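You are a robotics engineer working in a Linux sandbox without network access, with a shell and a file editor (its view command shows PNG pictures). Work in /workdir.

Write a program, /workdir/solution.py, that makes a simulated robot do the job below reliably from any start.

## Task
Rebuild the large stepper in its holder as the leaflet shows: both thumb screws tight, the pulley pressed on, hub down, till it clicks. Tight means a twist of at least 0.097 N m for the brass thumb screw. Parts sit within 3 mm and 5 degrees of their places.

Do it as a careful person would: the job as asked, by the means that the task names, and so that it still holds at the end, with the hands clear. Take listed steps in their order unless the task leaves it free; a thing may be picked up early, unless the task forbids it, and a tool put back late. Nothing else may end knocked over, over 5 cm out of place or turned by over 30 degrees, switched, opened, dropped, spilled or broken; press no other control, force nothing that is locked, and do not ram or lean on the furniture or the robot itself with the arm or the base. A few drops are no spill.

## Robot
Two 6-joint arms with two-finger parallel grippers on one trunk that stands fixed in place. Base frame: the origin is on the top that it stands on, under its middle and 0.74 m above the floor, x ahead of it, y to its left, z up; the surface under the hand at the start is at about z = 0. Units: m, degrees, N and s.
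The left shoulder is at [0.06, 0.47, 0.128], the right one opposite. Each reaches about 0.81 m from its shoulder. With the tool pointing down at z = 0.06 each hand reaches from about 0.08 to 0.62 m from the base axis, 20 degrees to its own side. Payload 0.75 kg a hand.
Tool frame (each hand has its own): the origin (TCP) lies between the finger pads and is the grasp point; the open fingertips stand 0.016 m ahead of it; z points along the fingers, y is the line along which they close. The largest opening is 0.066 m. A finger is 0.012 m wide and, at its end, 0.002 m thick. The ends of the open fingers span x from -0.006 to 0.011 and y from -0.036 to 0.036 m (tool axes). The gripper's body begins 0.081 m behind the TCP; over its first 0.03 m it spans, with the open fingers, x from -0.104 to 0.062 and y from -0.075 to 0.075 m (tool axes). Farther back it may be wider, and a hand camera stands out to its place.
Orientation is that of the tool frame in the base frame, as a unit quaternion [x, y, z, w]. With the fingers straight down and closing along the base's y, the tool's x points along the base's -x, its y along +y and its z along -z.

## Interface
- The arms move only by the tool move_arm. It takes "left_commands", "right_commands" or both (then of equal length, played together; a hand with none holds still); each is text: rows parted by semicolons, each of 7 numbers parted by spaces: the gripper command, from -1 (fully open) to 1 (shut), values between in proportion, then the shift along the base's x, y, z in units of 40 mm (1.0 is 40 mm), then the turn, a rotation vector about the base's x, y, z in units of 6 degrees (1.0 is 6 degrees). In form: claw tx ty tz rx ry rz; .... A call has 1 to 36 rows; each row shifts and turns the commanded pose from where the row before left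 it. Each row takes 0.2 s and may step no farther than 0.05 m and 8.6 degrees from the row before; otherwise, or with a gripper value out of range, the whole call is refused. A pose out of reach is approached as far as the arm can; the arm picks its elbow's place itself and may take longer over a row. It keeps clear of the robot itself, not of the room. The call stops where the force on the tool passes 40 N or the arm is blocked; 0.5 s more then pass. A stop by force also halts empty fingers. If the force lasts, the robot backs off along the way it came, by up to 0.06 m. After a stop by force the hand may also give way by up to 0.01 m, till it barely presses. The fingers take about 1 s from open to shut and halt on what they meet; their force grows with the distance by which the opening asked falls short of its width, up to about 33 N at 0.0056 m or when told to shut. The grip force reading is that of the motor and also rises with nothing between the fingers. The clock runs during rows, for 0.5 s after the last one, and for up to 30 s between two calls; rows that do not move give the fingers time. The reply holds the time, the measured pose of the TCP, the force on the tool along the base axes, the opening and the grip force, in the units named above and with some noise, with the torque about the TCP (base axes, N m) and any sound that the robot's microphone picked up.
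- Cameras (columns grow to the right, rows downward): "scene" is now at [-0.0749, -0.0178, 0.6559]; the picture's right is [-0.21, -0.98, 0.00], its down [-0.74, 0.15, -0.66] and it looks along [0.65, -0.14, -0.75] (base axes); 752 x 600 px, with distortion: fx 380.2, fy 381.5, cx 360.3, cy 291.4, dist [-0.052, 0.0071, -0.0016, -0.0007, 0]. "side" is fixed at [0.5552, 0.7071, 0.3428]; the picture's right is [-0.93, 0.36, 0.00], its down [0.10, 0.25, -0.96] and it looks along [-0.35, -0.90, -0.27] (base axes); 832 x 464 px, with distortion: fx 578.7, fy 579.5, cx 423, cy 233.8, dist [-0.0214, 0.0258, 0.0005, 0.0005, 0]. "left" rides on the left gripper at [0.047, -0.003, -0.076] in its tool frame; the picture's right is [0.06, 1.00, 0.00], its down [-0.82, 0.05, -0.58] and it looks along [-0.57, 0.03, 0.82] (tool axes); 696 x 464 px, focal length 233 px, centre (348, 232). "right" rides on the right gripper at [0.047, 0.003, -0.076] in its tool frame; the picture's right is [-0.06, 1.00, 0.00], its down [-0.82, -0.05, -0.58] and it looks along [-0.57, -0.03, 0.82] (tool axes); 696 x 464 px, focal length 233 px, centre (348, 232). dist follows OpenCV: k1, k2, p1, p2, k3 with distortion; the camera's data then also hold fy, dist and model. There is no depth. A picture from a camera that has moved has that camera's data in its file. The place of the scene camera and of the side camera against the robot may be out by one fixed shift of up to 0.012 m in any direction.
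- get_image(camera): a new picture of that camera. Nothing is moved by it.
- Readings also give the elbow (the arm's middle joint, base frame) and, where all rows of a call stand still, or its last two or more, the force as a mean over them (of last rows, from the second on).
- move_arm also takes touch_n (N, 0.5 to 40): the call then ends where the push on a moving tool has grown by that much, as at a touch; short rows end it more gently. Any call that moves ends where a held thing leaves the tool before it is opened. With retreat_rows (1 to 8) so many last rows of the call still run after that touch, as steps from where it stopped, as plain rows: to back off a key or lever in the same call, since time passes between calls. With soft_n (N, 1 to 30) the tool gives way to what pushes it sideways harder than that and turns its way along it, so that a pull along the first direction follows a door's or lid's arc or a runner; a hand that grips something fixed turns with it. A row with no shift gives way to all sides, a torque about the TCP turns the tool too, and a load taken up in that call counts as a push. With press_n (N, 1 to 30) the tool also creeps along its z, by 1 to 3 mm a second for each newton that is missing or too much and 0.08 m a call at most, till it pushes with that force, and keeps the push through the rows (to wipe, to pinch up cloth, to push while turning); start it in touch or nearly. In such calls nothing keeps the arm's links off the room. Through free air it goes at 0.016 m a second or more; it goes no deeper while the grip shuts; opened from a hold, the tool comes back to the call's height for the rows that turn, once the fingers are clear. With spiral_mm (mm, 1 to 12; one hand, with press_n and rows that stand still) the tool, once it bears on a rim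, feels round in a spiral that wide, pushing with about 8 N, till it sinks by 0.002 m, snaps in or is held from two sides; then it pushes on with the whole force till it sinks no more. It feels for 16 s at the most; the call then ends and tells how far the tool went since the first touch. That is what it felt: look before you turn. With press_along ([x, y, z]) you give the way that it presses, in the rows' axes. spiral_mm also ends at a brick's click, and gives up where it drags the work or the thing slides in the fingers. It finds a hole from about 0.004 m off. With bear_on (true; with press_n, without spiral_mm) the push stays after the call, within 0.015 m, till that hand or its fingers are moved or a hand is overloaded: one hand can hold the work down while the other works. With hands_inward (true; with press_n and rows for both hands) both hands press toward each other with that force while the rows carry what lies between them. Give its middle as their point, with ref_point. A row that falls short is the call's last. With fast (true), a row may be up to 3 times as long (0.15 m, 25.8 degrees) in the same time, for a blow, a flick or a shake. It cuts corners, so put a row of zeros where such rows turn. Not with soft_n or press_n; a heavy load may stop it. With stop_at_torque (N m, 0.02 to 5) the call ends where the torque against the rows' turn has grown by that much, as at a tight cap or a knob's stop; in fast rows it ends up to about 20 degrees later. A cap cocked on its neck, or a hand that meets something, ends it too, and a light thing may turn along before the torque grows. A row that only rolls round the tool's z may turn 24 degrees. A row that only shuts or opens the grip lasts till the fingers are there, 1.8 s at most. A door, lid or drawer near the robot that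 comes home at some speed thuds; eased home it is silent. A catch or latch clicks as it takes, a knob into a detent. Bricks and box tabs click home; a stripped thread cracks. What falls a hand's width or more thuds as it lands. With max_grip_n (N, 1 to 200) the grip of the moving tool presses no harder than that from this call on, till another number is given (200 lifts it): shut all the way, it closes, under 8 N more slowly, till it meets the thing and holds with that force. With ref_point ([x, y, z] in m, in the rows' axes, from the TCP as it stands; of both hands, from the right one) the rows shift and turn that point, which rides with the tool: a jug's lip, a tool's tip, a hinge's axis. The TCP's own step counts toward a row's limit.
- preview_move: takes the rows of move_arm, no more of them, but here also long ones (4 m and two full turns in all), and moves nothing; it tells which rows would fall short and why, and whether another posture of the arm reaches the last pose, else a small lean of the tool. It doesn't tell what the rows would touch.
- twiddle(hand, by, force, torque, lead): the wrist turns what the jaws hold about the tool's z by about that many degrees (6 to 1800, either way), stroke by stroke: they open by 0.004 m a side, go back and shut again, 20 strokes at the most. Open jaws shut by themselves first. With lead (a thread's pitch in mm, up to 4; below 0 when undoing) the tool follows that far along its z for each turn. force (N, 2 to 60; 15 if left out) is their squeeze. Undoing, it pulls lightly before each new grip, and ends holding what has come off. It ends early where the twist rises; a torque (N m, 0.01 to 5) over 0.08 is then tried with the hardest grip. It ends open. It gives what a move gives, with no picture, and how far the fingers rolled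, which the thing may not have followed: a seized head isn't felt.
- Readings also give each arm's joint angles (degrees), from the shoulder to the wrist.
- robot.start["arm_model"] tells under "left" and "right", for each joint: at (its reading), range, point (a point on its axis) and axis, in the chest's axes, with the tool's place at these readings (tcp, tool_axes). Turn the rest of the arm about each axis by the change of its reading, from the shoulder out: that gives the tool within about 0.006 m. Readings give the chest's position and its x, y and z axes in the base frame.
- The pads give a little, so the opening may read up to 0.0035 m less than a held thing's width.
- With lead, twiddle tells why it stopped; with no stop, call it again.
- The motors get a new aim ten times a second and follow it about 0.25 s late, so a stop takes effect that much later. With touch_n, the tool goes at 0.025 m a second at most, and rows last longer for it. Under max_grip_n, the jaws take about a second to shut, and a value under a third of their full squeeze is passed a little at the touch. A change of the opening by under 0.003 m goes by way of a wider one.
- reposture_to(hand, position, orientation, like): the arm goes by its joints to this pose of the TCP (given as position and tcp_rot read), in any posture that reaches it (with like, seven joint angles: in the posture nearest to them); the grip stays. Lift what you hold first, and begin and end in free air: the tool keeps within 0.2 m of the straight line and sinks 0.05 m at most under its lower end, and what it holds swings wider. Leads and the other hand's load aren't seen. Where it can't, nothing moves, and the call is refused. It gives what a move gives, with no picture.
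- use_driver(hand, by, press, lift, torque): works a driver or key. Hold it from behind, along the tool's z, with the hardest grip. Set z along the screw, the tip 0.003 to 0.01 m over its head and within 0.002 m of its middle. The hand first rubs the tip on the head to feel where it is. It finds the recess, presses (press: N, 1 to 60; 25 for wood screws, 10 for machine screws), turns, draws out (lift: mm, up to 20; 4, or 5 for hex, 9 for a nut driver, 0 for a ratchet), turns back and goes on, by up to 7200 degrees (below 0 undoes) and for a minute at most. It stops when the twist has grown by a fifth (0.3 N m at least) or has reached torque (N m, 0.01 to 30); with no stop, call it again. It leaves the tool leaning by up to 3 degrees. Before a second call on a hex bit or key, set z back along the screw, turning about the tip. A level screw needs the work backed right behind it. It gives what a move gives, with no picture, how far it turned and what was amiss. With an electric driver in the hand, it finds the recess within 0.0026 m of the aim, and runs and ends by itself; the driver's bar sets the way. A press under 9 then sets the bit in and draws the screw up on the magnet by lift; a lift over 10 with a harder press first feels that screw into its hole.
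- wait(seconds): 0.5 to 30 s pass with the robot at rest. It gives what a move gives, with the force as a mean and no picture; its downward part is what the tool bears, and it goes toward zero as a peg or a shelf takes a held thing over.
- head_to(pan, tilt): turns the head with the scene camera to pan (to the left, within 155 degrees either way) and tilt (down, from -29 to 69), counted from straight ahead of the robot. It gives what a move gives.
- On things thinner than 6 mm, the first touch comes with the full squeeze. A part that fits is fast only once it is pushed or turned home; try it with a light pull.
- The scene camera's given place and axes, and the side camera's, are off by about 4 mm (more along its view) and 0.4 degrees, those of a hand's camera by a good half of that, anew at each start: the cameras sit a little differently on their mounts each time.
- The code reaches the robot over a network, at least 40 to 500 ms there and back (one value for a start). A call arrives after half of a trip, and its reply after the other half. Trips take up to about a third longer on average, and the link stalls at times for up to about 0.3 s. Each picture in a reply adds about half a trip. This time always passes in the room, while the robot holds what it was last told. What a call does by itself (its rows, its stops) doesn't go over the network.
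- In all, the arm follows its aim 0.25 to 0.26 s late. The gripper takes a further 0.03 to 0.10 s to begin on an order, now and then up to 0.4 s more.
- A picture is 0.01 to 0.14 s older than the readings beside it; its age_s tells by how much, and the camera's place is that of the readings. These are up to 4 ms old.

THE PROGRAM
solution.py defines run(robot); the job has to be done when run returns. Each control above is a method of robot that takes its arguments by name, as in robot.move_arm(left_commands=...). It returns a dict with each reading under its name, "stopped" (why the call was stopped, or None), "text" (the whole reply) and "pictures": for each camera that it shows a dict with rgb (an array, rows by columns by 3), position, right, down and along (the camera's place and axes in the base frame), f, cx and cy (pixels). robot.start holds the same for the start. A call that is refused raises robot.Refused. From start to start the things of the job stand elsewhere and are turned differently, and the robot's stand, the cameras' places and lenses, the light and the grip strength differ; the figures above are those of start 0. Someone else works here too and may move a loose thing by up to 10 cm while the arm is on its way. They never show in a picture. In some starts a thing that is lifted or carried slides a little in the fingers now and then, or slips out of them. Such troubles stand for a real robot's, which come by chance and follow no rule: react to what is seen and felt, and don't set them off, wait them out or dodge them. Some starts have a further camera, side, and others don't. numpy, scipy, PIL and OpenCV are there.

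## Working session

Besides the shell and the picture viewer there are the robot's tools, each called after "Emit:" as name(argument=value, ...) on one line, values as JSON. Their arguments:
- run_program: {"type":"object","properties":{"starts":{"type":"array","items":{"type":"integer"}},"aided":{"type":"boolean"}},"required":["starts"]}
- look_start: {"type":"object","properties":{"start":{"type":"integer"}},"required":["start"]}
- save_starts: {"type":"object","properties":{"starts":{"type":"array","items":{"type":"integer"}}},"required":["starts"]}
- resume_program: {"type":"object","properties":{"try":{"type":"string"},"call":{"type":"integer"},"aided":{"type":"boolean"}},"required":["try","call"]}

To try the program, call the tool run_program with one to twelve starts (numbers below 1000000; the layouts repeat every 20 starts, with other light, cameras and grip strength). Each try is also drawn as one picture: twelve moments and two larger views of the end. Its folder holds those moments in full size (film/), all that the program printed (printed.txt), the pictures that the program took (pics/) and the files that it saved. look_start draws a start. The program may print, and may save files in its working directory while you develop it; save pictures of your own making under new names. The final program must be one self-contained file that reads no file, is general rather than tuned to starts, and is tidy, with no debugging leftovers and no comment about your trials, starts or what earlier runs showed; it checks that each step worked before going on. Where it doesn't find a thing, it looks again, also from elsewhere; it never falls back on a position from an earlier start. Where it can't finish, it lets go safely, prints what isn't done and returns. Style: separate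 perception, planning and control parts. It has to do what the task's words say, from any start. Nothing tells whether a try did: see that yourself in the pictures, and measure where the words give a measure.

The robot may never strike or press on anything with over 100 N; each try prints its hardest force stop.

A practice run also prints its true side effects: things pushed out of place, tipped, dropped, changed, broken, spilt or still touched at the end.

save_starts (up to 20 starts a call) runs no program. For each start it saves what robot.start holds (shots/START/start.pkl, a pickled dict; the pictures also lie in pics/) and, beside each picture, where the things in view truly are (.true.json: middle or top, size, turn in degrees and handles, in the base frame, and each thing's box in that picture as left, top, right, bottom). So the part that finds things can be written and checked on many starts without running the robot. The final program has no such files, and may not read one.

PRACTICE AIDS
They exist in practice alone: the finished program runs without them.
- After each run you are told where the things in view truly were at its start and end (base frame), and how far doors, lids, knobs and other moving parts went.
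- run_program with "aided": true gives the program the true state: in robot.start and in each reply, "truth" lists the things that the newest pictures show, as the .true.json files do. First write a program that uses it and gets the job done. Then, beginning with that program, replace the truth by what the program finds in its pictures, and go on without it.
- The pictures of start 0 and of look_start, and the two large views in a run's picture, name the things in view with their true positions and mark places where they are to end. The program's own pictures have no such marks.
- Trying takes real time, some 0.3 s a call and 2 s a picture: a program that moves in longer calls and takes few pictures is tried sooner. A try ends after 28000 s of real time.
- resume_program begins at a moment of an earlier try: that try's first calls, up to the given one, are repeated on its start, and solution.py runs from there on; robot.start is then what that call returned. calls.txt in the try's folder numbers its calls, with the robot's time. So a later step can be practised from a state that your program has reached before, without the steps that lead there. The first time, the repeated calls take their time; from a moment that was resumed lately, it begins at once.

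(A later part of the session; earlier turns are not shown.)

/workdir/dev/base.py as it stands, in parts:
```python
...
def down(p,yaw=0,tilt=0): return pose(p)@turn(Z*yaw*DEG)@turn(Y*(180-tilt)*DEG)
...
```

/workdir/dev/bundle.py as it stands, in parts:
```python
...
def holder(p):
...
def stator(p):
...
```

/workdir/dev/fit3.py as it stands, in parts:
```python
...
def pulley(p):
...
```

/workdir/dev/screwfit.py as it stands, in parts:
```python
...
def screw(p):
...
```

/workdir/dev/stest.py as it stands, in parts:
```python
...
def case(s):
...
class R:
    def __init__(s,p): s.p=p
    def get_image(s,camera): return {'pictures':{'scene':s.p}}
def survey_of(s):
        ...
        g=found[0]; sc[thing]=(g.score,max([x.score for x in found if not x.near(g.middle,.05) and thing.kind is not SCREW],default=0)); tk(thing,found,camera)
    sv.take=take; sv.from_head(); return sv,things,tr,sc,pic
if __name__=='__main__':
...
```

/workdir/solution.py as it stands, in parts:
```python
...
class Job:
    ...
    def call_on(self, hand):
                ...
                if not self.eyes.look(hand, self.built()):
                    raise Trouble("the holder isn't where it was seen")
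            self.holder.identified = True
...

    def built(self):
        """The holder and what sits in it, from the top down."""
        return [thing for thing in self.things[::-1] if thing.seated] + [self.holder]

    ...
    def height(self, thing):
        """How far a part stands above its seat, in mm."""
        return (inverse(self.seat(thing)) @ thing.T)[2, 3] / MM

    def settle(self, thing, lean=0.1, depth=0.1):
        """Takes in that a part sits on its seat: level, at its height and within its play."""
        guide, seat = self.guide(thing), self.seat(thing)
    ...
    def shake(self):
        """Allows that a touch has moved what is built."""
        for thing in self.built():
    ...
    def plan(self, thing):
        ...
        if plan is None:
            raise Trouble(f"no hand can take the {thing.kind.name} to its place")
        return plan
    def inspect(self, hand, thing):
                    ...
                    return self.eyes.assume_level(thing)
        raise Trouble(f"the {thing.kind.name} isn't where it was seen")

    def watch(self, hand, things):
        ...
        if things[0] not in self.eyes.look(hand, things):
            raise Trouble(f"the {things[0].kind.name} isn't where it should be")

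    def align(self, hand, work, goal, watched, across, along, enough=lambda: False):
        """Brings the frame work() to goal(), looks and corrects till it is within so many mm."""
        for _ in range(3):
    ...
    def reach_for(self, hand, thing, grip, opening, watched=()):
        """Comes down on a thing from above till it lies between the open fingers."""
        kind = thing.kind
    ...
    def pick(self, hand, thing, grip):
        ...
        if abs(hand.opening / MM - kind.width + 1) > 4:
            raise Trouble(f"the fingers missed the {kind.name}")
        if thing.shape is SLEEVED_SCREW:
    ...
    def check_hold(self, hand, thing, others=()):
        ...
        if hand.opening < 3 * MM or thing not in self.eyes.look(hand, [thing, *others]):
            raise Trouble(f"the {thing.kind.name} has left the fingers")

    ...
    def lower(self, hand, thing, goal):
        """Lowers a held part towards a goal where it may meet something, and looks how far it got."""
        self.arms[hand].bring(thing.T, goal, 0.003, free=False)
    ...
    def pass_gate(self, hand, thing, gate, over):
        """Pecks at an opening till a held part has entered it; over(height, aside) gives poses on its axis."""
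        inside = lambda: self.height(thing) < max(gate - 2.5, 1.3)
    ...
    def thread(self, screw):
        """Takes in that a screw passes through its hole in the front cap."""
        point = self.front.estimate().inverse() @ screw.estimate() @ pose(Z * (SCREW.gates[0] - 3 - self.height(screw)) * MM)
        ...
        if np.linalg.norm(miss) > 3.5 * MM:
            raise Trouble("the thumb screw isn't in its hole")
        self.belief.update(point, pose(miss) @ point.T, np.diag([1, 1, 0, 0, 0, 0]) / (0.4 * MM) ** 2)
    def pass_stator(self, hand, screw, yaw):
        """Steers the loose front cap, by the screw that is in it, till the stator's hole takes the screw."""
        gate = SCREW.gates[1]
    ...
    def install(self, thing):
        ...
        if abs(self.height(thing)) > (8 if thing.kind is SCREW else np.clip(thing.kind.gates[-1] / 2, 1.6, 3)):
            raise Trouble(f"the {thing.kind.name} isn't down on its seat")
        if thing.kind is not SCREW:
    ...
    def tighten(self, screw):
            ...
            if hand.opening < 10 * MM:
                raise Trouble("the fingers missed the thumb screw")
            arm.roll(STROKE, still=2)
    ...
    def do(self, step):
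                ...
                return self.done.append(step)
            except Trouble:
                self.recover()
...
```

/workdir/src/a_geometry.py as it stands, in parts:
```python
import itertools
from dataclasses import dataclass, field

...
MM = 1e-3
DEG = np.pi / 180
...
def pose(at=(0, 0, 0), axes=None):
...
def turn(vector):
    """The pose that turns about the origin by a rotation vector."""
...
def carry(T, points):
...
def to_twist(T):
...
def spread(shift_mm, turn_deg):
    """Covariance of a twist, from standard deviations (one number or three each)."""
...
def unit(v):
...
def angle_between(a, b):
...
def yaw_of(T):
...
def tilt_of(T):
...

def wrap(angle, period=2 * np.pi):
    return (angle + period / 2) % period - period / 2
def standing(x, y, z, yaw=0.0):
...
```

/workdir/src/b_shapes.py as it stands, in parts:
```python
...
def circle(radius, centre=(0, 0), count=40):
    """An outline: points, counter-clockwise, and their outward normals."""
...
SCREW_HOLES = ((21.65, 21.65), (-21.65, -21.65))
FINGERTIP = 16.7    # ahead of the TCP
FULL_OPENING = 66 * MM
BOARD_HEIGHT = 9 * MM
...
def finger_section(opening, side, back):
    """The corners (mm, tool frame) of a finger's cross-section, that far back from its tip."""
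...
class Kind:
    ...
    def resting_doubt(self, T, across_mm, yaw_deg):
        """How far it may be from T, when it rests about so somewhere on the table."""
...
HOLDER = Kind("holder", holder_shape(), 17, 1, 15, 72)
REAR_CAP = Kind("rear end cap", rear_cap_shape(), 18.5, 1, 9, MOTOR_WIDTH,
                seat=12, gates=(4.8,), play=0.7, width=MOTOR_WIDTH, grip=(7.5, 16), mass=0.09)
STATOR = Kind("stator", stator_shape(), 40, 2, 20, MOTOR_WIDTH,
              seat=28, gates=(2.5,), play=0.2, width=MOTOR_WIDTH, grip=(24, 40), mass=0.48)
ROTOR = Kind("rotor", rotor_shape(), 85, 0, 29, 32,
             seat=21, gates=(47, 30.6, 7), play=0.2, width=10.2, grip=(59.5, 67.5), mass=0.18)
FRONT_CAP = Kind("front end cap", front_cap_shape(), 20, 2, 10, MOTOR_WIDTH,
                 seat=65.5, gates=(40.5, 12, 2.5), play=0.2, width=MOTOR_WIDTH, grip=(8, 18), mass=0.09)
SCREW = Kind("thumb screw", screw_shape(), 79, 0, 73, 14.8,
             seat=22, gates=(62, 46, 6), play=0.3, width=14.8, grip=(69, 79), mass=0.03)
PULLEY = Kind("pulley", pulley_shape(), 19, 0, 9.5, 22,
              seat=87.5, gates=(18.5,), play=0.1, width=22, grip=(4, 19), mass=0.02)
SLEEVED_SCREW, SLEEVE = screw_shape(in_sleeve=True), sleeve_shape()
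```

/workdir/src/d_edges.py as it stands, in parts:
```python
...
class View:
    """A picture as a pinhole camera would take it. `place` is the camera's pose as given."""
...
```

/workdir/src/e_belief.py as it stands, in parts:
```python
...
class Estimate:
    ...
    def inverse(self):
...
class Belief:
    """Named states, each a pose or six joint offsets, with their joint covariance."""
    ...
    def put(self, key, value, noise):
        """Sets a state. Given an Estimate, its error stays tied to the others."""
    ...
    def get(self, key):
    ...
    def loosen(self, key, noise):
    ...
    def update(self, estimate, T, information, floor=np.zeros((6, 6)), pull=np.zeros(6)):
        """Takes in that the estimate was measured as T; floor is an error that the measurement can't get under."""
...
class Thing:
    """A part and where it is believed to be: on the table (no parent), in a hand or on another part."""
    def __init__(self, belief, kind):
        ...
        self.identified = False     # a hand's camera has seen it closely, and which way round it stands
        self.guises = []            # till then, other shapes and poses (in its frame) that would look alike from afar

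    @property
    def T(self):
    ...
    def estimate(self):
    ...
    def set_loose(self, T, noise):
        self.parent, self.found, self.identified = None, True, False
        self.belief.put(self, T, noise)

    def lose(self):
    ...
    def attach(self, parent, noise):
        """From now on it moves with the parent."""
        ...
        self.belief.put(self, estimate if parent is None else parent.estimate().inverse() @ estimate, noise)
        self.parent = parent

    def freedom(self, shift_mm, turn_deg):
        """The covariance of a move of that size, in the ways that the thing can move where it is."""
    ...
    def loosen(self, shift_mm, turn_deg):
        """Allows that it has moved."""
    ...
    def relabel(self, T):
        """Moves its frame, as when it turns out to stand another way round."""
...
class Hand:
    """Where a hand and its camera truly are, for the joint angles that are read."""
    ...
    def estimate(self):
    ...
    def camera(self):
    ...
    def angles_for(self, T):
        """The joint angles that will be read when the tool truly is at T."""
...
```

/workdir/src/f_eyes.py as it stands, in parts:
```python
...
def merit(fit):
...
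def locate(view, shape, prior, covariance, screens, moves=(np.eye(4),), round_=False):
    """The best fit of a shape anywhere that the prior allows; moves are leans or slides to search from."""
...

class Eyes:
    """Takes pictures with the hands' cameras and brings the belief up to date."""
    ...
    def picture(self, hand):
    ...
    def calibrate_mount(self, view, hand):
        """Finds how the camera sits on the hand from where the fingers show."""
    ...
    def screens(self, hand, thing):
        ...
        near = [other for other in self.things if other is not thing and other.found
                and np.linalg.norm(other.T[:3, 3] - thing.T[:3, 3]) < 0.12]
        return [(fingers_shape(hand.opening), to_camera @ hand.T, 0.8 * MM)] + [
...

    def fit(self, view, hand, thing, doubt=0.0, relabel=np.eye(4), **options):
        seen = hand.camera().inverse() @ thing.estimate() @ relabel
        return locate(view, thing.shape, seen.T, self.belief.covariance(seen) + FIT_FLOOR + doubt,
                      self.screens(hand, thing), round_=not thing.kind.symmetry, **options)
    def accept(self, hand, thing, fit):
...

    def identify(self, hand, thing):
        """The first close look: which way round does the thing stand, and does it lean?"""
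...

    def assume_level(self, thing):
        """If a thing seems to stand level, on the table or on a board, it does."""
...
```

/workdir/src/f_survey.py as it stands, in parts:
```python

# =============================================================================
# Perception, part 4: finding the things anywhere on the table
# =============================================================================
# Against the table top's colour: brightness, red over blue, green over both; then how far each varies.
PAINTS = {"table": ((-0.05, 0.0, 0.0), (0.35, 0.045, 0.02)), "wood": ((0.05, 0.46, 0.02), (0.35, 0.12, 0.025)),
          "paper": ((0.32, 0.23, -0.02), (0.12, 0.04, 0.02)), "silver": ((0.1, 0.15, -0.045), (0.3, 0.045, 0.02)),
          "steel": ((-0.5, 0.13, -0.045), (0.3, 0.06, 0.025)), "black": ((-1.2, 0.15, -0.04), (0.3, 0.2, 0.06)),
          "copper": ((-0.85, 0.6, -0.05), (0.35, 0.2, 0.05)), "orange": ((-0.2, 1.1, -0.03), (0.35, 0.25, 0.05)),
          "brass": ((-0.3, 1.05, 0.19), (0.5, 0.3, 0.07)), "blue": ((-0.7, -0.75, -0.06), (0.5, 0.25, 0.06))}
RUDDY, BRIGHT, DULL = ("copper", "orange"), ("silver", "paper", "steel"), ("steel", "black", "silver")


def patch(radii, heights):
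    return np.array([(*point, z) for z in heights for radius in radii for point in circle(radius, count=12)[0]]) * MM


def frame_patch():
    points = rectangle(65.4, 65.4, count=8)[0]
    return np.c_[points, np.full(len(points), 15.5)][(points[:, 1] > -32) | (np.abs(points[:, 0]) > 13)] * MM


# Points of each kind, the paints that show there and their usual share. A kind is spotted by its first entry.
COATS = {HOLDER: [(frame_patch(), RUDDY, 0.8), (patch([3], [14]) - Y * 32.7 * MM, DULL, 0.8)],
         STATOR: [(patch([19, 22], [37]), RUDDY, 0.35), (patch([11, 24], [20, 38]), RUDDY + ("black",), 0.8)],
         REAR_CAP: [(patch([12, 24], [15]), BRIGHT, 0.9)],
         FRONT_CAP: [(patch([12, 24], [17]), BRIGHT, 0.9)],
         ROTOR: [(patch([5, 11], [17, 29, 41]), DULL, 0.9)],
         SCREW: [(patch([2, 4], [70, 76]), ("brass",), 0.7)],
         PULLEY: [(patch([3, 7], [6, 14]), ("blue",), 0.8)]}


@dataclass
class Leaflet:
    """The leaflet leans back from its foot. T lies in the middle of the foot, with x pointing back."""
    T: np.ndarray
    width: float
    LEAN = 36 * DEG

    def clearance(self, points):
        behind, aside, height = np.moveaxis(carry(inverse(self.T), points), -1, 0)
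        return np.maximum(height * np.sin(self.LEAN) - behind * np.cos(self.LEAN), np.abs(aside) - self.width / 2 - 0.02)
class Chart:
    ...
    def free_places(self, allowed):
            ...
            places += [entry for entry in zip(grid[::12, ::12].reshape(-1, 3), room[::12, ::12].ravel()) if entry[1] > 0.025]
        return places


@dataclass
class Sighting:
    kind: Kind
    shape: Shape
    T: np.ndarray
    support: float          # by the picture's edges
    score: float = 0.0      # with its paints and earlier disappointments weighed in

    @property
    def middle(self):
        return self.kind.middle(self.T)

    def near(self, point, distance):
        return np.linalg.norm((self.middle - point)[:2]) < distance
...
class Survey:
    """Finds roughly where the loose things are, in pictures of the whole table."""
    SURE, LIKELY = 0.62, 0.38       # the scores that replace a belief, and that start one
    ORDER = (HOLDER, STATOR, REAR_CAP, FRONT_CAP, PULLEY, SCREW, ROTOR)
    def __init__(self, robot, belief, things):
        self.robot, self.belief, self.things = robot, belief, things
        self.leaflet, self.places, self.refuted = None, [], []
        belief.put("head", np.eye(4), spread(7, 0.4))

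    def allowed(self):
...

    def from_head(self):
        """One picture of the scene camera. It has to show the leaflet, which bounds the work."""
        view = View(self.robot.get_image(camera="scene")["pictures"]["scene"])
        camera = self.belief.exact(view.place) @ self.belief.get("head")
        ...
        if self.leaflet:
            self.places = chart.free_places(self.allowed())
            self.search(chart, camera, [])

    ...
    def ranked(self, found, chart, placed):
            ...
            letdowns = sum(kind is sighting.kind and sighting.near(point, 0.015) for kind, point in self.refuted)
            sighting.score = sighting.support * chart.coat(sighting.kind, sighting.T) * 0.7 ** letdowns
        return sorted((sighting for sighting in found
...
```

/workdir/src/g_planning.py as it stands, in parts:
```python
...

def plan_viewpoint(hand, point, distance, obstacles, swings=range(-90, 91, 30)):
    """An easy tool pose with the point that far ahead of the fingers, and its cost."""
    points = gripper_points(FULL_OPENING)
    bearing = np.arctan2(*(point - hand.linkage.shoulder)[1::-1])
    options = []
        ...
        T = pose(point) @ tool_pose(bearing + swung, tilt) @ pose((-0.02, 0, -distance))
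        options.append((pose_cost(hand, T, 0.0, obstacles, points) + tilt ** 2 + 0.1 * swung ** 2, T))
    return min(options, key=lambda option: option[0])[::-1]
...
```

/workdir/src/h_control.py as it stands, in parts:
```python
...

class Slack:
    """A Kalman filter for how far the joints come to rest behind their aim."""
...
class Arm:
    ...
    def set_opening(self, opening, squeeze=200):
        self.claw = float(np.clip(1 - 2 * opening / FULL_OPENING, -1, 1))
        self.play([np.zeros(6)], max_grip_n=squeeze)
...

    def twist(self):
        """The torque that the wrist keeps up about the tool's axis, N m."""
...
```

```bash
cd /workdir/dev && python scr.py 013_start2 60 | cut -c1-170 | sed -E "s/, \('front.*//" | head -40; cat ../runs/013_start2/printed.txt | tail -5; grep -n "TEXT\|STOP" ../runs/013_start2/trace.txt | cut -c1-300; ls ../runs/013_start2 | grep -v '^im' | head; tail -3 ../runs/013_start2/calls.txt | cut -c1-300
```

```text
62 [('brass thu', [0.25, 0.033, 0.062], -39.0), ('brass thu', [0.305, 0.059, 0.063], -86.0)
70    roll 200 grip 8.4 tw 0.15 
74 [('brass thu', [0.25, 0.033, 0.061], -90.0), ('brass thu', [0.305, 0.058, 0.063], -86.0)
80    roll 40 grip 9.1 tw 0.08 
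84 [('brass thu', [0.25, 0.033, 0.061], -91.0), ('brass thu', [0.305, 0.058, 0.063], -86.0)
90    roll 40 grip 15.9 tw -0.13 stopped in row 6 (le
95 [('brass thu', [0.25, 0.033, 0.061], -92.0), ('brass thu', [0.305, 0.058, 0.063], -86.0)
109    roll 40 grip 15.9 tw 0.2 
113 [('brass thu', [0.25, 0.033, 0.061], -97.0), ('brass thu', [0.306, 0.058, 0.063], -87.0)
123    roll 40 grip 33.2 tw 0.27 
127 [('brass thu', [0.25, 0.033, 0.061], -112.0), ('brass thu', [0.306, 0.058, 0.063], -87.0)
135    roll 40 grip 33.0 tw 0.2 
139 [('brass thu', [0.25, 0.033, 0.061], -118.0), ('brass thu', [0.306, 0.058, 0.063], -87.0)
147    roll 40 grip 33.2 tw 0.15 
151 [('brass thu', [0.25, 0.033, 0.061], -121.0), ('brass thu', [0.306, 0.058, 0.063], -87.0)
157    roll 40 grip 33.0 tw 0.2 
161 [('brass thu', [0.25, 0.033, 0.061], -124.0), ('brass thu', [0.306, 0.058, 0.063], -87.0)
169    roll 40 grip 33.3 tw 0.19 
END steps 7 calls 172 robot 702 s real 575 s cpu 9 s
142:[ 90  594] STOP stopped in row 6 (left hand): the torque grew by the amount asked; the commanded pose is now the measured one
calls.txt
film
film.png
log.pkl
pics
printed.txt
solution.py
trace.txt
465 699.3 s move_arm
466 700.3 s move_arm
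467 702.3 s move_arm
```

```bash
cd /workdir && python - <<'E'
p='src/g_planning.py'; s=open(p).read()
tail=s[s.index('def plan_viewpoint'):]
head='''

# =============================================================================
# Planning: which hand takes a part and how, and the ways between
# =============================================================================
TRAVEL_HEIGHT = 0.128       # above the upright screws and the finished motor
ARRIVAL = 18                # mm; how far above its first gate a part arrives
PAD_MIDDLE = 3.0            # mm; along the tool's x
STEEPEST = 57 * DEG         # the most that the tool is tilted
TWIST_OPENING = 25 * MM     # clear of a screw's head and of the shaft beside it


def tool_pose(heading, tilt):
    """The fingers point down, or by tilt towards the heading; the camera is then on the under side."""
    return turn(Z * heading) @ turn(Y * (np.pi - tilt))


def slant(T):
    """How far a tool pose is from pointing down."""
    return np.pi - tilt_of(T)


def raised(T, height):
    return pose(Z * height) @ T


@dataclass(eq=False)
class Grip:
    """A way to hold a part, in the part's frame."""
    T: np.ndarray           # the tool's pose
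    touch: np.ndarray       # the point between the fingertips
    width: float

    @property
    def approach_opening(self):
        return min(FULL_OPENING, self.width + 20 * MM)


def release_opening(width):
    return min(FULL_OPENING, width + 9 * MM)


def top_grip(kind, heading, tilt):
    """Takes an upright part with the fingertips as low as they may go."""
    T = tool_pose(heading, tilt)
    low, high = kind.grip
    tip = np.array([PAD_MIDDLE, 0, FINGERTIP])
    sag = carry(T, tip)[2] - carry(T, finger_section(0, 1, 0))[:, 2].min()
    touch = tip - Z * min(3.0, (high - low) / 3)
    return Grip(pose((Z * (low + sag - carry(T, tip)[2]) - carry(T, touch) * [1, 1, 0]) * MM) @ T, Z * low * MM, kind.width * MM)


def waist_grip(kind, heading, tilt):
    """Takes a part round its middle, however it lies."""
    pad = np.array([PAD_MIDDLE, 0, FINGERTIP - np.clip(kind.girth / 5, 3, 6)])
    return Grip(pose(Z * kind.waist * MM) @ tool_pose(heading, tilt) @ pose(-pad * MM), Z * kind.waist * MM, kind.girth * MM)


def twist_grip(heading, tilt, roll, aside):
    """Takes a thumb screw's head, which then lies aside (mm) of the axis that the wrist rolls about."""
    low = SCREW.grip[0]
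    T = pose(Z * (low + 3) * MM) @ tool_pose(heading, tilt) @ turn(Z * roll) @ pose(np.array([-aside, 0, 3 - FINGERTIP]) * MM)
    return Grip(T, Z * low * MM, SCREW.width * MM)


def grips(kind, T):
    """The ways to take a part that rests at T."""
    if is_upright(T):
        headings = (90, 270) if kind is REAR_CAP else range(0, 360, 90 if kind.symmetry else 20)    # never on the plug
        return [top_grip(kind, heading * DEG, tilt * DEG) for heading in headings for tilt in (-15, 0, 10, 20, 30, 38, 45)]
    headings = np.arctan2(T[2, 1], T[2, 0]) + np.arange(0, 360, 180 if tilt_of(T) < 135 * DEG else 30) * DEG
    found = [waist_grip(kind, heading, tilt * DEG) for heading in headings for tilt in range(-180, 180, 5)]
    return [grip for grip in found if slant(T @ grip.T) < STEEPEST]


@functools.lru_cache(maxsize=32)
def gripper_points(opening):
    """Points all over the fingers, and over the gripper's body up to the wrist, in the tool's frame."""
    fingers = np.vstack([finger_section(opening, side, back) for side in (1, -1) for back in (0, 6, 14, 24, 36, 50, 64)])
    across = np.linspace(-75, 75, 11)
    front = [(x, y, -81) for x in np.linspace(-104, 62, 12) for y in across]
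    sides = [(x, y, z) for x in (-104, 62) for y in across for z in (-96, -111)]
    wrist = [(*point, z) for point in circle(45, count=8)[0] for z in (-150, -200)]
    return fingers * MM, np.array(front + sides + wrist) * MM


class Obstacles:
    """The table's things as outlines with heights, and the leaflet as a slope."""

    def __init__(self, bodies, leaflet):
        """bodies: the corners of each convex body, and how far they may be off."""
        self.leaflet = leaflet
        self.columns = [(ConvexHull(corners[:, :2]).equations, corners[:, 2].max(), doubt) for corners, doubt in bodies]
        self.boxes = np.array([np.r_[corners[:, :2].min(axis=0), corners.max(axis=0)] for corners, _ in bodies])

    def clearance(self, points, matters=0.03):
        """How far the points keep from everything, up to the distance that matters."""
        low, high = points.min(axis=0) - matters, points.max(axis=0) + matters
        near = (self.boxes[:, :2] < high[:2]).all(axis=1) & (self.boxes[:, 2:] > low).all(axis=1)
        gaps = [np.maximum((points[:, :2] @ sides[:, :2].T + sides[:, 2]).max(axis=1) - doubt, points[:, 2] - top).min()
                for sides, top, doubt in itertools.compress(self.columns, near)]
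        return min(gaps + [matters, self.leaflet.clearance(points).min()])


def strain(hand, T):
    """How near a pose brings the arm to its limits: 0 is easy, infinite is out of the question."""
    _, shoulder, elbow, forearm, pitch, roll = hand.angles_for(T) / DEG
    bend = elbow - hand.linkage.crank / DEG
    margins = np.array([(bend - 14) / 36, (shoulder + 24) / 10, (67 - shoulder) / 6, (80 - abs(forearm)) / 35,
                        (pitch - 15) / 20, (121 - pitch) / 8, (166 - abs(roll)) / 20])
    return np.inf if margins.min() < 0 else float((np.clip(1 - margins, 0, 1) ** 2).sum() * 3 + abs(roll) / 1200)


def crowding(obstacles, T, opening):
    """The same for how near the gripper comes to other things, and its body to the boards."""
    fingers, body = (carry(T, group) for group in gripper_points(opening))
    fingers, body = obstacles.clearance(fingers) / MM, min(obstacles.clearance(body), body[:, 2].min() - BOARD_HEIGHT) / MM
    if fingers < 0.5 or body < 5:
        return np.inf
    return 2 * np.clip(1 - fingers / 8, 0, 1) ** 2 + 3 * np.clip(1 - body / 25, 0, 1) ** 2


def pose_cost(hand, T, rise, obstacles, opening):
    """The cost of coming down to a tool pose from rise above it."""
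    cost = strain(hand, T) if slant(T) < STEEPEST else np.inf
    cost = cost if cost == np.inf else max(cost, strain(hand, raised(T, rise)))
    camera_over = T[2, 0] > 0.1
    return cost if cost == np.inf else cost + crowding(obstacles, T, opening) + slant(T) ** 2 + 0.25 * camera_over


def overhang(shape, T, tool):
    """How far a tool pose has to rise for the fingertips to be level with the top of a shape."""
    return carry(T, np.vstack(shape.skin))[:, 2].max() - carry(tool, gripper_points(0.0)[0])[:, 2].min()


@dataclass
class Plan:
    cost: float
    hand: Hand
    grip: Grip


def cheapest(options, cost=lambda option: option.cost):
    return min((option for option in options if cost(option) < np.inf), key=cost, default=None)


class Planner:
    """Finds ways for one part, from where it rests to its seat or to a better place on the table."""
    DETOUR = 8.0        # the cost of handling it once more

    def __init__(self, hands, kind, seat, obstacles, places):
        self.hands, self.kind, self.seat, self.obstacles, self.places = hands, kind, seat, obstacles, places
        self.settings = {}

    def takings(self, T, options):
        """Every hand and grip that can take it from T, the easiest first."""
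        plans = [Plan(pose_cost(hand, T @ grip.T, overhang(self.kind.shape, T, T @ grip.T) + 0.03, self.obstacles,
                                grip.approach_opening), hand, grip) for hand in self.hands for grip in options]
        return sorted((plan for plan in plans if plan.cost < np.inf), key=lambda plan: plan.cost)

    def setting(self, hand, hold, width):
        """The cost of setting it on its seat with the tool at hold in its frame, and its best turn there."""
        kind = self.kind
        options = [(pose_cost(hand, self.seat @ turn(Z * yaw) @ hold, (kind.gates[0] + ARRIVAL) * MM, self.obstacles,
                              release_opening(width)), yaw)
                   for yaw in np.arange(0, 360, 360 // kind.symmetry if kind.symmetry else 15) * DEG]
        return min(options)

    def transfer(self, T):
        """The easiest way to take it from T straight to its seat, or None. Only a screw goes there from lying."""
        def total(plan):
            key = (plan.hand, *np.round(plan.grip.T[:3] if self.kind.symmetry else plan.grip.T[2:3], 3).ravel())
            if key not in self.settings:
                self.settings[key] = self.setting(plan.hand, plan.grip.T, plan.grip.width)[0]
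            return Plan(plan.cost + self.settings[key], plan.hand, plan.grip)
        options = [grip for grip in grips(self.kind, T) if slant(grip.T) < STEEPEST] if is_upright(T) or self.kind is SCREW else []
        return cheapest(map(total, self.takings(T, options)))

    def outlook(self, T):
        """What is left to do once it rests at T."""
        if is_upright(T) or self.kind is SCREW:
            plan = self.transfer(T)
            return plan.cost if plan else np.inf
        plans = self.takings(T, [grip for grip in grips(self.kind, T) if slant(grip.T) < STEEPEST][1::2])
        return plans[0].cost + self.DETOUR if plans else np.inf

    def free_places(self, lying, count):
        """Places with room for it, near the seat but not too near, and apart from each other."""
        radius = ((0.5 * self.kind.height if lying else 0.7 * self.kind.girth) + 14) * MM
        chosen = []
        for point, room in sorted(self.places, key=lambda place: np.linalg.norm(place[0] - self.seat[:3, 3])):
            if (room > radius and self.obstacles.clearance(point[None], 0.1) > radius
                    and all(np.linalg.norm(point - other) > 0.06 for other in chosen)):
                chosen.append(point)
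        return chosen[:count]

    def puttings(self, hand, hold, width, lying):
        """The poses on the table that it can be given with this hold, each with its cost, the easiest first."""
        kind, options = self.kind, []
        heading = np.arctan2(-hold[0, 1], hold[1, 1])
        for tipped in (np.pi / 2, -np.pi / 2) if lying else (0.0,):
            rest = pose(X * np.sin(tipped) * (kind.waist - kind.height / 2) * MM) @ kind.rest(tipped) @ turn(-Z * heading)
            for point in self.free_places(lying, 12) if slant(rest @ hold) < STEEPEST else ():
                goals = [standing(*point, yaw * DEG) @ rest for yaw in range(0, 360, 30)]
                costs = [(pose_cost(hand, goal @ hold, 0.06, self.obstacles, release_opening(width)), goal) for goal in goals]
                options += costs if lying else [min(costs, key=lambda option: option[0])]
        return sorted((option for option in options if option[0] < np.inf), key=lambda option: option[0])

    def putting(self, hand, hold, width, ways=(False, True)):
        """The best of those poses, upright if that can be done, with the cost of all that follows. Or None."""
        for lying in ways:
            if not (self.kind.symmetry if lying else self.kind is SCREW):
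                options = self.puttings(hand, hold, width, lying)[:60 if lying else 5]
                best = cheapest([(cost + self.outlook(goal), goal) for cost, goal in options], lambda option: option[0])
                if best:
                    return best
        return None

    def relay(self, T):
        """The easiest way to take it from T to a place where it rests better, or None."""
        takings = self.takings(T, grips(self.kind, T))
        for lying in False, True:
            able = [plan for plan in takings if (slant(plan.grip.T) < STEEPEST) != lying]
            found = [(plan, self.putting(plan.hand, plan.grip.T, plan.grip.width, [lying])) for plan in able[:2 if lying else 8]]
            best = cheapest(Plan(plan.cost + putting[0], plan.hand, plan.grip) for plan, putting in found if putting)
            if best:
                return best
        return None


def plan_twist(hands, screw, obstacles):
    """The hand that turns a screw, and its heading and tilt in the screw's frame: as upright as the reach allows."""
    options = []
    for hand, tilt in itertools.product(hands, np.arange(0, 16, 2) * DEG):
        heading = np.arctan2(*(screw.T[:3, 3] - hand.linkage.shoulder)[1::-1]) - yaw_of(screw.T)
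        cost = pose_cost(hand, screw.T @ twist_grip(heading, tilt, 0.0, 0.0).T, 0.0, obstacles, TWIST_OPENING)
        options.append((cost + (tilt / (6 * DEG)) ** 2, hand, heading, tilt))
    return cheapest(options, lambda option: option[0])


'''
tail=tail.replace("    points = gripper_points(FULL_OPENING)\n","").replace("pose_cost(hand, T, 0.0, obstacles, points) + tilt ** 2 + 0.1","pose_cost(hand, T, 0.0, obstacles, FULL_OPENING) + 0.1")
open(p,'w').write(head+tail)

p='src/a_geometry.py'; s=open(p).read()
s=s.replace("import itertools\nfrom dataclasses","import functools\nimport itertools\nfrom collections import Counter\nfrom dataclasses")
s=s.replace('''def wrap(''','''def is_upright(T):
    return tilt_of(T) < 35 * DEG


def wrap(''')
s+='''

def turned_about(T, point, vector):
    """The move, in the frame T, that turns it about a point by a rotation vector (both in T's parent frame)."""
    return inverse(T) @ pose(point) @ turn(vector) @ pose(-np.asarray(point)) @ T
'''
open(p,'w').write(s)

p='src/e_belief.py'; s=open(p).read()
s=s.replace('''    @property
    def upright(self):
        return tilt_of(self.T) < 35 * DEG

''','')
open(p,'w').write(s)

p='src/f_eyes.py'; s=open(p).read()
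s=s.replace('''                and np.linalg.norm(other.T[:3, 3] - thing.T[:3, 3]) < 0.12]''','''                and (other.parent is hand or np.linalg.norm(other.T[:3, 3] - thing.T[:3, 3]) < 0.12)]''')
s=s.replace('''    def fit(self, view, hand, thing, doubt=0.0, relabel=np.eye(4), **options):
        seen = hand.camera().inverse() @ thing.estimate() @ relabel
        return locate(view, thing.shape, seen.T,''','''    def fit(self, view, hand, thing, doubt=0.0, guise=None, **options):
        shape, label = guise or (thing.shape, np.eye(4))
        seen = hand.camera().inverse() @ thing.estimate() @ label
        return locate(view, shape, seen.T,''')
a=s.index('    def identify('); b=s.index('    def assume_level')
s=s[:a]+'''    def identify(self, hand, thing, margin):
        """The first close look: which way round does the thing rest, and does it lean?"""
        view, kind = self.picture(hand), thing.kind
        options = guises(thing)
        doubts = [0.0] + [0.0 if kind.symmetry else kind.resting_doubt(thing.T @ label, 4, 8) for _, label, _ in options[1:]]
        for leaning in False, True:
            fits = [self.fit(view, hand, thing, doubt, (shape, label), moves=wobbles(kind, thing.T @ label, leaning))
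                    for (shape, label, _), doubt in zip(options, doubts)]
            merits = np.array([merit(fit) - handicap for fit, (_, _, handicap) in zip(fits, options)])
            if merits.max() > 0.7:
                break
        best = int(np.argmax(merits))
        if merit(fits[best]) < self.CONVINCING or (merits > merits[best] - margin).sum() > 1:
            return False
        thing.shape, label, _ = options[best]
        thing.relabel(label)
        self.belief.loosen(thing, doubts[best])
        thing.identified = self.accept(hand, thing, fits[best])
        return True

'''+s[b:]
s=s.replace('''class Eyes:''','''def guises(thing):
    """How a thing seen from afar may truly rest: its shape, its pose in the believed frame and a handicap."""
    kind = thing.kind
    if kind.symmetry:
        return [(thing.shape, turn(Z * quarter * np.pi / 2), 0.0) for quarter in range(4 // kind.symmetry)]
    found = [(thing.shape, np.eye(4), 0.0)] + [(shape, label, 0.0) for shape, label in thing.guises]
    if kind is PULLEY:
        over = pose(Z * kind.height * MM) @ turn(Y * np.pi)
        found += [(shape, label @ over, 0.04 * is_upright(thing.T @ label)) for shape, label, _ in found]
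        found = [guise for k, guise in enumerate(found)
                 if all(angle_between(guise[1][:3, 2], other[1][:3, 2]) > 30 * DEG for other in found[:k])]
    return found


def wobbles(kind, T, leaning):
    """Moves, in its own frame, to search for a resting thing from. It may lean on the edge of something."""
    if kind.symmetry and leaning:
        return [turn(12 * DEG * np.array([np.cos(a), np.sin(a), 0])) for a in np.arange(8) * np.pi / 4]
    if abs(T[2, 2]) > 0.7:
        return [np.eye(4)]
    across = unit(np.cross(Z, T[:3, 2]))
    return [turned_about(T, kind.middle(T), (Z * yaw + across * pitch) * DEG)
            for yaw in (0, -7, 7, -14, 14) for pitch in ((-14, -7, 7, 14) if leaning else (0,))]


class Eyes:''')
open(p,'w').write(s)

p='src/f_survey.py'; s=open(p).read()
s=s.replace('''        return places


@dataclass
class Sighting''','''        return places

    def clutter(self, height=0.09):
        """The upper corners of whatever large stands beside the work."""
        covered = (self.share(("table", "wood"), self.GRID) < 0.3) & (np.abs(self.GRID[..., 1]) > 0.385)
        outlines = cv2.findContours(covered.astype(np.uint8), cv2.RETR_EXTERNAL, cv2.CHAIN_APPROX_SIMPLE)[0]
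        return [self.GRID[outline[:, 0, 1], outline[:, 0, 0]] + Z * height for outline in outlines
                if cv2.contourArea(outline) * self.CELL ** 2 > 15e-4]


@dataclass
class Sighting''')
s=s.replace("self.leaflet, self.places, self.refuted = None, [], []","self.leaflet, self.places, self.clutter, self.refuted = None, [], [], []")
s=s.replace("            self.places = chart.free_places(self.allowed())\n","            self.places, self.clutter = chart.free_places(self.allowed()), chart.clutter()\n")
s=s.replace("* 0.7 ** letdowns","* 0.75 ** letdowns").replace("SURE, LIKELY = 0.62, 0.38","SURE, LIKELY = 0.62, 0.35")
open(p,'w').write(s)

p='src/h_control.py'; s=open(p).read()
a=s.index('    def twist(self)')
s=s[:a]+'''    def twist(self, readings=1):
        """The torque that the wrist keeps up about the tool's axis, N m, as a mean of so many readings."""
        torques = [self.reading("wrist_torque")]
        for _ in range(readings - 1):
            self.play([np.zeros(6)])
            torques.append(self.reading("wrist_torque"))
        return -float(np.mean(torques, axis=0) @ self.hand.T[:3, 2])
'''
open(p,'w').write(s)
E
cat > src/j_job.py <<'E'


# =============================================================================
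# The job, part 1: getting about, finding the parts and handling them
# =============================================================================
class Bench:
    """The robot at its table, with all that it believes about the things there."""

    def __init__(self, robot):
        self.robot, self.belief = robot, Belief()
        self.hands = [Hand(self.belief, name, robot.start) for name in ("left", "right")]
        self.arms = {hand: Arm(robot, hand) for hand in self.hands}
        self.things = [Thing(self.belief, kind)
                       for kind in (HOLDER, REAR_CAP, STATOR, ROTOR, FRONT_CAP, SCREW, SCREW, PULLEY)]
        self.holder, self.rear, self.stator, self.rotor, self.front, *self.screws, self.pulley = self.things
        self.eyes = Eyes(robot, self.belief, self.things)
        self.survey = Survey(robot, self.belief, self.things)
        self.parked, self.calibrated, self.sleeves = set(), set(), []
        self.motor_checked = False
        self.in_work = None     # the part last reached for
        for hand in self.hands:
            self.eyes.calibrate_mount(View(robot.start["pictures"][hand.name]), hand)

    # ---- where the parts belong ----
    def built(self):
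        """The holder and what sits in it, from the top down."""
        return [thing for thing in self.things[::-1] if thing.seated] + [self.holder]

    def guide(self, thing):
        return {REAR_CAP: self.holder, STATOR: self.rear, ROTOR: self.stator, FRONT_CAP: self.stator,
                SCREW: self.front, PULLEY: self.rotor}[thing.kind]

    def seat(self, thing, guide=None):
        guide = guide or self.guide(thing)
        while guide is not self.holder and not guide.seated:
            guide = self.guide(guide)
        across = SCREW_HOLES[self.screws.index(thing)] if thing.kind is SCREW else (0, 0)
        return guide.T @ pose(np.r_[across, thing.kind.seat - guide.kind.seat] * MM)

    def height(self, thing):
        """How far a part stands above its seat, in mm."""
        return (inverse(self.seat(thing)) @ thing.T)[2, 3] / MM

    def over_motor(self, thing):
        """Whether any of a part is over the holder's frame."""
        return np.abs(carry(inverse(self.holder.T) @ thing.T, np.vstack(thing.shape.skin))[:, :2]).max(axis=1).min() < 45 * MM

    def shake(self):
        """Allows that a touch has moved what is built."""
        for thing in self.built():
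            thing.loosen(*{HOLDER: (0.15, 0.1), REAR_CAP: (1, 0.2), FRONT_CAP: (1, 1)}.get(thing.kind, (0, 0.3)))

    # ---- getting about ----
    def held_by(self, hand):
        return [thing for thing in self.things if thing.parent is hand]

    def obstacles(self, but=None):
        bodies = [(carry(thing.T, corners), 0.0 if thing.identified else 4 * MM)
                  for thing in self.things if thing.found and thing is not but and not thing.held for corners in thing.shape.skin]
        fixed = [carry(T, SLEEVE.skin[0]) for T in self.sleeves] + self.survey.clutter
        return Obstacles(bodies + [(corners, 0.0) for corners in fixed], self.survey.leaflet)

    def planner(self, thing):
        return Planner(self.hands, thing.kind, self.seat(thing), self.obstacles(but=thing), self.survey.places)

    def travel(self, hand, goal):
        self.parked.discard(hand)
        self.arms[hand].travel(goal, [carry(inverse(hand.T) @ thing.T, np.vstack(thing.shape.skin)) for thing in self.held_by(hand)])

    def park(self, but=None):
        for hand in self.hands:
            if hand is not but and hand not in self.parked:
                side = np.sign(hand.linkage.shoulder[1])
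                self.travel(hand, pose((0.33, 0.30 * side, 0.25)) @ tool_pose(-side * 30 * DEG, 0))
                self.parked.add(hand)

    def call_on(self, hand):
        """Clears the other hand away. A hand's first looks, and the first after a trouble, are at the motor."""
        self.park(but=hand)
        if hand not in self.calibrated or not self.motor_checked:
            self.check_motor(hand)
        return self.arms[hand]

    def nearest_hand(self, point):
        return min(self.hands, key=lambda hand: np.linalg.norm(point - hand.linkage.shoulder))

    # ---- looking ----
    def view(self, hand, point, distance, swings=range(-90, 91, 30)):
        """Takes a hand's camera to where it sees a point. Gives whether it could."""
        goal, cost = plan_viewpoint(hand, point, distance + 0.08 * len(self.held_by(hand)), self.obstacles(), swings)
        if cost < np.inf:
            self.travel(hand, goal)
        return cost < np.inf

    def watch(self, hand, things):
        """A look that has to show the first of the things. Gives those that it shows."""
        seen = self.eyes.look(hand, things)
        if things[0] not in seen:
            raise Trouble(f"the {things[0].kind.name} isn't where it should be")
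        return seen

    def find(self, thing):
        """Looks over the table from the head, and then with each hand from several places, till the thing shows."""
        self.park()
        for pan in 0, 20, -20:
            if not thing.found:
                self.survey.from_head(pan)
        for x, y in itertools.product((0.27, 0.48), (0.05, -0.05, 0.25, -0.25)) if self.survey.leaflet else ():
            point = np.array([x, y, 0.0])
            hand = self.nearest_hand(point)
            if not thing.found:
                self.park(but=hand)
                if self.view(hand, point, 0.2):
                    self.survey.from_hand(self.eyes.picture(hand), hand)
        if not thing.found:
            self.survey.refuted.clear()
            raise Trouble(f"the {thing.kind.name} isn't to be seen")

    def inspect(self, hand, thing):
        """Makes sure from close by of a thing that was seen from afar."""
        point = thing.middle
        point[2] = max(carry(thing.T, Z * 0.7 * thing.kind.height * MM)[2], BOARD_HEIGHT + 0.7 * thing.kind.height * MM)
        for swings, margin in ((-30, 0, 30), 0.02), ((60, 90), 0.015), ((-60, -90), 0.0):
            if self.view(hand, point, 0.075, swings) and self.eyes.identify(hand, thing, margin):
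                return self.eyes.assume_level(thing)
        self.survey.refute(thing)
        raise Trouble(f"the {thing.kind.name} isn't where it was seen")

    def check_motor(self, hand):
        """Looks at what is built from several sides, which also shows the arm's errors."""
        built, seen = self.built(), set()
        middle = carry(self.holder.T, Z * MM * max(thing.kind.seat + thing.kind.height for thing in built) / 2)
        for swings, distance in ((-60, -45, -30), 0.15), ((30, 45, 60), 0.12), ((-15, 0, 15), 0.10):
            if self.view(hand, middle, distance, swings):
                seen.update(self.eyes.look(hand, built[::-1]))
            missing = [] if self.held_by(hand) else [
                thing for k, thing in enumerate(built[:-1])
                if thing not in seen and (thing.kind is SCREW or not seen.intersection(built[:k]))]
            if hand in self.calibrated and self.holder in seen and not missing:
                break
        if self.holder not in seen:
            self.holder.lose()
            raise Trouble("the holder isn't where it was seen")
        self.holder.identified = self.motor_checked = True
        self.calibrated.add(hand)
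        for thing in missing:
            self.doubt(thing)
        if missing:
            raise Trouble(f"the {missing[0].kind.name} has left its place")

    def doubt(self, thing):
        """A part is no longer known to be where it was. Over the motor it is looked for there first."""
        if not self.over_motor(thing):
            return thing.lose()
        T = self.seat(thing) @ turn(Z * yaw_of(inverse(self.seat(thing)) @ thing.T)) if thing.held else thing.T
        thing.set_loose(T, spread((4, 4, 8), 6))

    # ---- taking and leaving ----
    def align(self, hand, work, goal, watched, across, along, enough=lambda: False):
        """Brings the frame work() to goal(), looks and corrects till it is within so many mm."""
        for _ in range(3):
            if enough():
                return
            self.arms[hand].bring(work(), goal())
            self.watch(hand, watched)
            error = to_twist(inverse(goal()) @ work())
            if np.linalg.norm(error[:2]) + abs(error[5]) * 15 * MM < across * MM and abs(error[2]) < along * MM:
                return

    def align_grip(self, hand, thing, grip, above, watched, across, along):
        touch = pose(grip.touch, thing.T[:3, :3].T)
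        self.align(hand, lambda: hand.T @ inverse(grip.T) @ touch, lambda: raised(thing.T @ touch, above),
                   [thing, *watched], across, along)

    def reach_for(self, hand, thing, grip, opening, watched=()):
        """Comes down on a thing from above till it lies between the open fingers."""
        above = overhang(thing.shape, thing.T, thing.T @ grip.T) + 5 * MM
        self.arms[hand].claw = claw_for(opening)
        self.travel(hand, raised(thing.T @ grip.T, above + 0.015))
        self.watch(hand, [thing, *watched])
        self.align_grip(hand, thing, grip, above, watched, 2.2, 4)
        self.align_grip(hand, thing, grip, 0.0, watched, 1.6, 1.5)

    def pick(self, thing, plan):
        hand, arm, kind = plan.hand, self.call_on(plan.hand), thing.kind
        self.in_work = thing
        self.reach_for(hand, thing, plan.grip, plan.grip.approach_opening)
        arm.set_opening(0)
        if abs(hand.opening - plan.grip.width + MM) > 4 * MM:
            raise Trouble(f"the fingers missed the {kind.name}")
        if thing.shape is SLEEVED_SCREW:
            self.sleeves.append(thing.T)
            thing.shape = kind.shape
        thing.attach(hand, spread(1.2, 1.5))
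        arm.slack.load, arm.heard = kind.mass, ""
        arm.move(raised(hand.T, (45 if kind is SCREW else 25) * MM), 0.008)
        thing.loosen(1, 2)
        self.check_hold(hand, thing)

    def check_hold(self, hand, thing, others=()):
        if hand.opening < 3 * MM:
            raise Trouble(f"the {thing.kind.name} has left the fingers")
        thing.loosen(0.2, 0.3)
        return self.watch(hand, [thing, *others])

    def let_go(self, hand, thing):
        """Opens the fingers and draws them clear of a thing."""
        arm = self.arms[hand]
        arm.slack.load = 0.0
        arm.relax()
        arm.set_opening(release_opening(hand.opening + MM))
        arm.move(raised(hand.T, overhang(thing.shape, thing.T, hand.T) + 0.02), 0.008)

    def put_down(self, hand, thing):
        """Leaves a held part where it can be taken again: on the table, or a screw in its sleeve."""
        arm = self.arms[hand]
        putting = self.planner(thing).putting(hand, inverse(thing.T) @ hand.T, hand.opening)
        if putting:
            goal, rim = putting[1], 0.0
        elif thing.kind is SCREW and self.sleeves:
            sleeve = self.sleeves.pop()
            goal, rim = standing(*sleeve[:3, 3], yaw_of(thing.T)), 34 * MM
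        else:
            raise Trouble(f"there is no place to put the {thing.kind.name}")
        self.travel(hand, raised(goal, rim + 0.025) @ inverse(thing.T) @ hand.T)
        self.check_hold(hand, thing)
        self.align(hand, lambda: thing.T, lambda: raised(goal, rim + 0.008), [thing], 1.0 if rim else 3, 3)
        arm.bring(thing.T, raised(goal, -4 * MM), 0.003, free=False)
        thing.attach(None, spread(2, 3))
        self.let_go(hand, thing)
        self.watch(hand, [thing])
        self.eyes.assume_level(thing)

    def make_sure_of(self, thing):
        if not thing.found:
            self.find(thing)
        if not thing.identified:
            plan = self.planner(thing).transfer(thing.T)
            hand = plan.hand if plan else self.nearest_hand(thing.middle)
            self.call_on(hand)
            self.inspect(hand, thing)

    def shift(self, thing):
        """Moves a part to a better place on the table, and stands it up if that can be done."""
        if not thing.held:
            self.make_sure_of(thing)
            plan = self.planner(thing).relay(thing.T)
            if plan is None:
                raise Trouble(f"no hand can take the {thing.kind.name}")
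            self.pick(thing, plan)
        self.put_down(thing.parent, thing)

    def recover(self):
        """Draws the hands back, with what they still hold, and looks over the table anew."""
        for hand, arm in self.arms.items():
            for thing in self.held_by(hand):
                thing.loosen(2, 3)
                if hand.opening < 3 * MM:
                    self.doubt(thing)
                    self.in_work = None
            if not self.held_by(hand):
                arm.slack.load = 0.0
                if arm.claw > 0.99:
                    arm.set_opening(release_opening(hand.opening + 0.005))
            if hand not in self.parked:
                arm.move(raised(hand.T, 0.04), 0.006)
        if self.in_work and self.in_work.found and not self.in_work.parent:
            self.doubt(self.in_work)
        self.in_work, self.motor_checked = None, False
        self.park()
        self.survey.from_head(0)


# =============================================================================
# The job, part 2: building the motor
# =============================================================================
class Job(Bench):
    TRIES = 6                   # at each step
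    PECKS = 8                   # at each gate
    PITCH = 0.8                 # mm, of a thumb screw
    RUN_DOWN = 2240 * DEG       # takes a screw that rests on its thread just down to the cap
    STROKE = 320 * DEG
    TIGHT = 0.097               # N m

    def __init__(self, robot):
        super().__init__(robot)
        self.turns_left, self.twists, self.free_twists = {}, {}, {hand: [] for hand in self.hands}
        self.clicked = False
        self.setbacks = Counter()

    # ---- setting a part in ----
    def sits(self, thing):
        """Whether a part is down on its seat, and turned so that the screws can pass."""
        kind, off = thing.kind, inverse(self.seat(thing)) @ thing.T
        askew = abs(wrap(yaw_of(off), 2 * np.pi / kind.symmetry)) if kind.symmetry else 0.0
        return (abs(self.height(thing)) < (8 if kind is SCREW else np.clip(kind.gates[-1] / 2, 1.6, 3))
                and np.linalg.norm(off[:2, 3]) < 3 * MM and tilt_of(off) < 5 * DEG
                and askew < (1.8 if kind is STATOR else 4) * DEG and (self.clicked or kind is not PULLEY))

    def settle(self, thing):
        """Takes in that a part sits on its seat: level, at its height and within its play."""
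        guide, seat, kind = self.guide(thing), self.seat(thing), thing.kind
        lean, depth = {SCREW: (0.3, 20), ROTOR: (0.4, 0.1)}.get(kind, (0.1, 0.1))
        thing.attach(guide, spread(1, 1) if kind is SCREW else spread(0.3, 0.3))
        yaw = yaw_of(inverse(seat) @ thing.T)
        thing.relabel(turn(-Z * (np.round(yaw / np.pi) * np.pi if kind.symmetry else yaw)))
        sitting = inverse(guide.T) @ seat @ turn(Z * yaw_of(inverse(seat) @ thing.T))
        self.belief.update(self.belief.get(thing), sitting, np.linalg.inv(spread((kind.play, kind.play, depth), (lean, lean, 1e3))))

    def lower(self, hand, thing, goal):
        """Lowers a held part towards a goal where it may meet something, and looks how far it got."""
        self.arms[hand].bring(thing.T, goal, 0.003, free=False)
        self.shake()
        self.check_hold(hand, thing, self.built())

    def pass_gate(self, hand, thing, gate, over):
        """Pecks at an opening till a held part has entered it; over(height, aside) gives poses on its axis."""
        inside = lambda: self.height(thing) < max(gate - 2.5, 1.3)
        for peck in range(self.PECKS):
            aside = 0.7 * (peck > 1) * np.array([np.cos(2.4 * peck), np.sin(2.4 * peck)])
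            if peck or gate == thing.kind.gates[0]:
                self.align(hand, lambda: thing.T, lambda: over(gate + 5, aside), [thing, *self.built()], 1.3, 3.5, inside)
            elif self.height(thing) > gate + 9:
                self.lower(hand, thing, over(gate + 4))
            if not inside():
                self.lower(hand, thing, over(gate - 6, aside))
            if inside():
                return
        raise Trouble(f"the {thing.kind.name} doesn't go in")

    def thread(self, screw):
        """Takes in that a screw passes through its hole in the front cap."""
        point = self.front.estimate().inverse() @ screw.estimate() @ pose(Z * (SCREW.gates[0] - 3 - self.height(screw)) * MM)
        miss = np.r_[np.array(SCREW_HOLES[self.screws.index(screw)]) * MM - point.T[:2, 3], 0]
        if np.linalg.norm(miss) > 6 * MM:
            raise Trouble("the thumb screw isn't in its hole")
        self.belief.update(point, pose(miss) @ point.T, np.diag([1, 1, 0, 0, 0, 0]) / (0.4 * MM) ** 2)

    def pass_stator(self, hand, screw, yaw):
        """Steers the loose front cap, by the screw that is in it, till the stator's hole takes the screw."""
        gate, lead = SCREW.gates[1], np.zeros(3)
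        over = lambda height: pose(lead) @ self.seat(screw, self.stator) @ pose(Z * height * MM) @ turn(Z * yaw)
        self.thread(screw)
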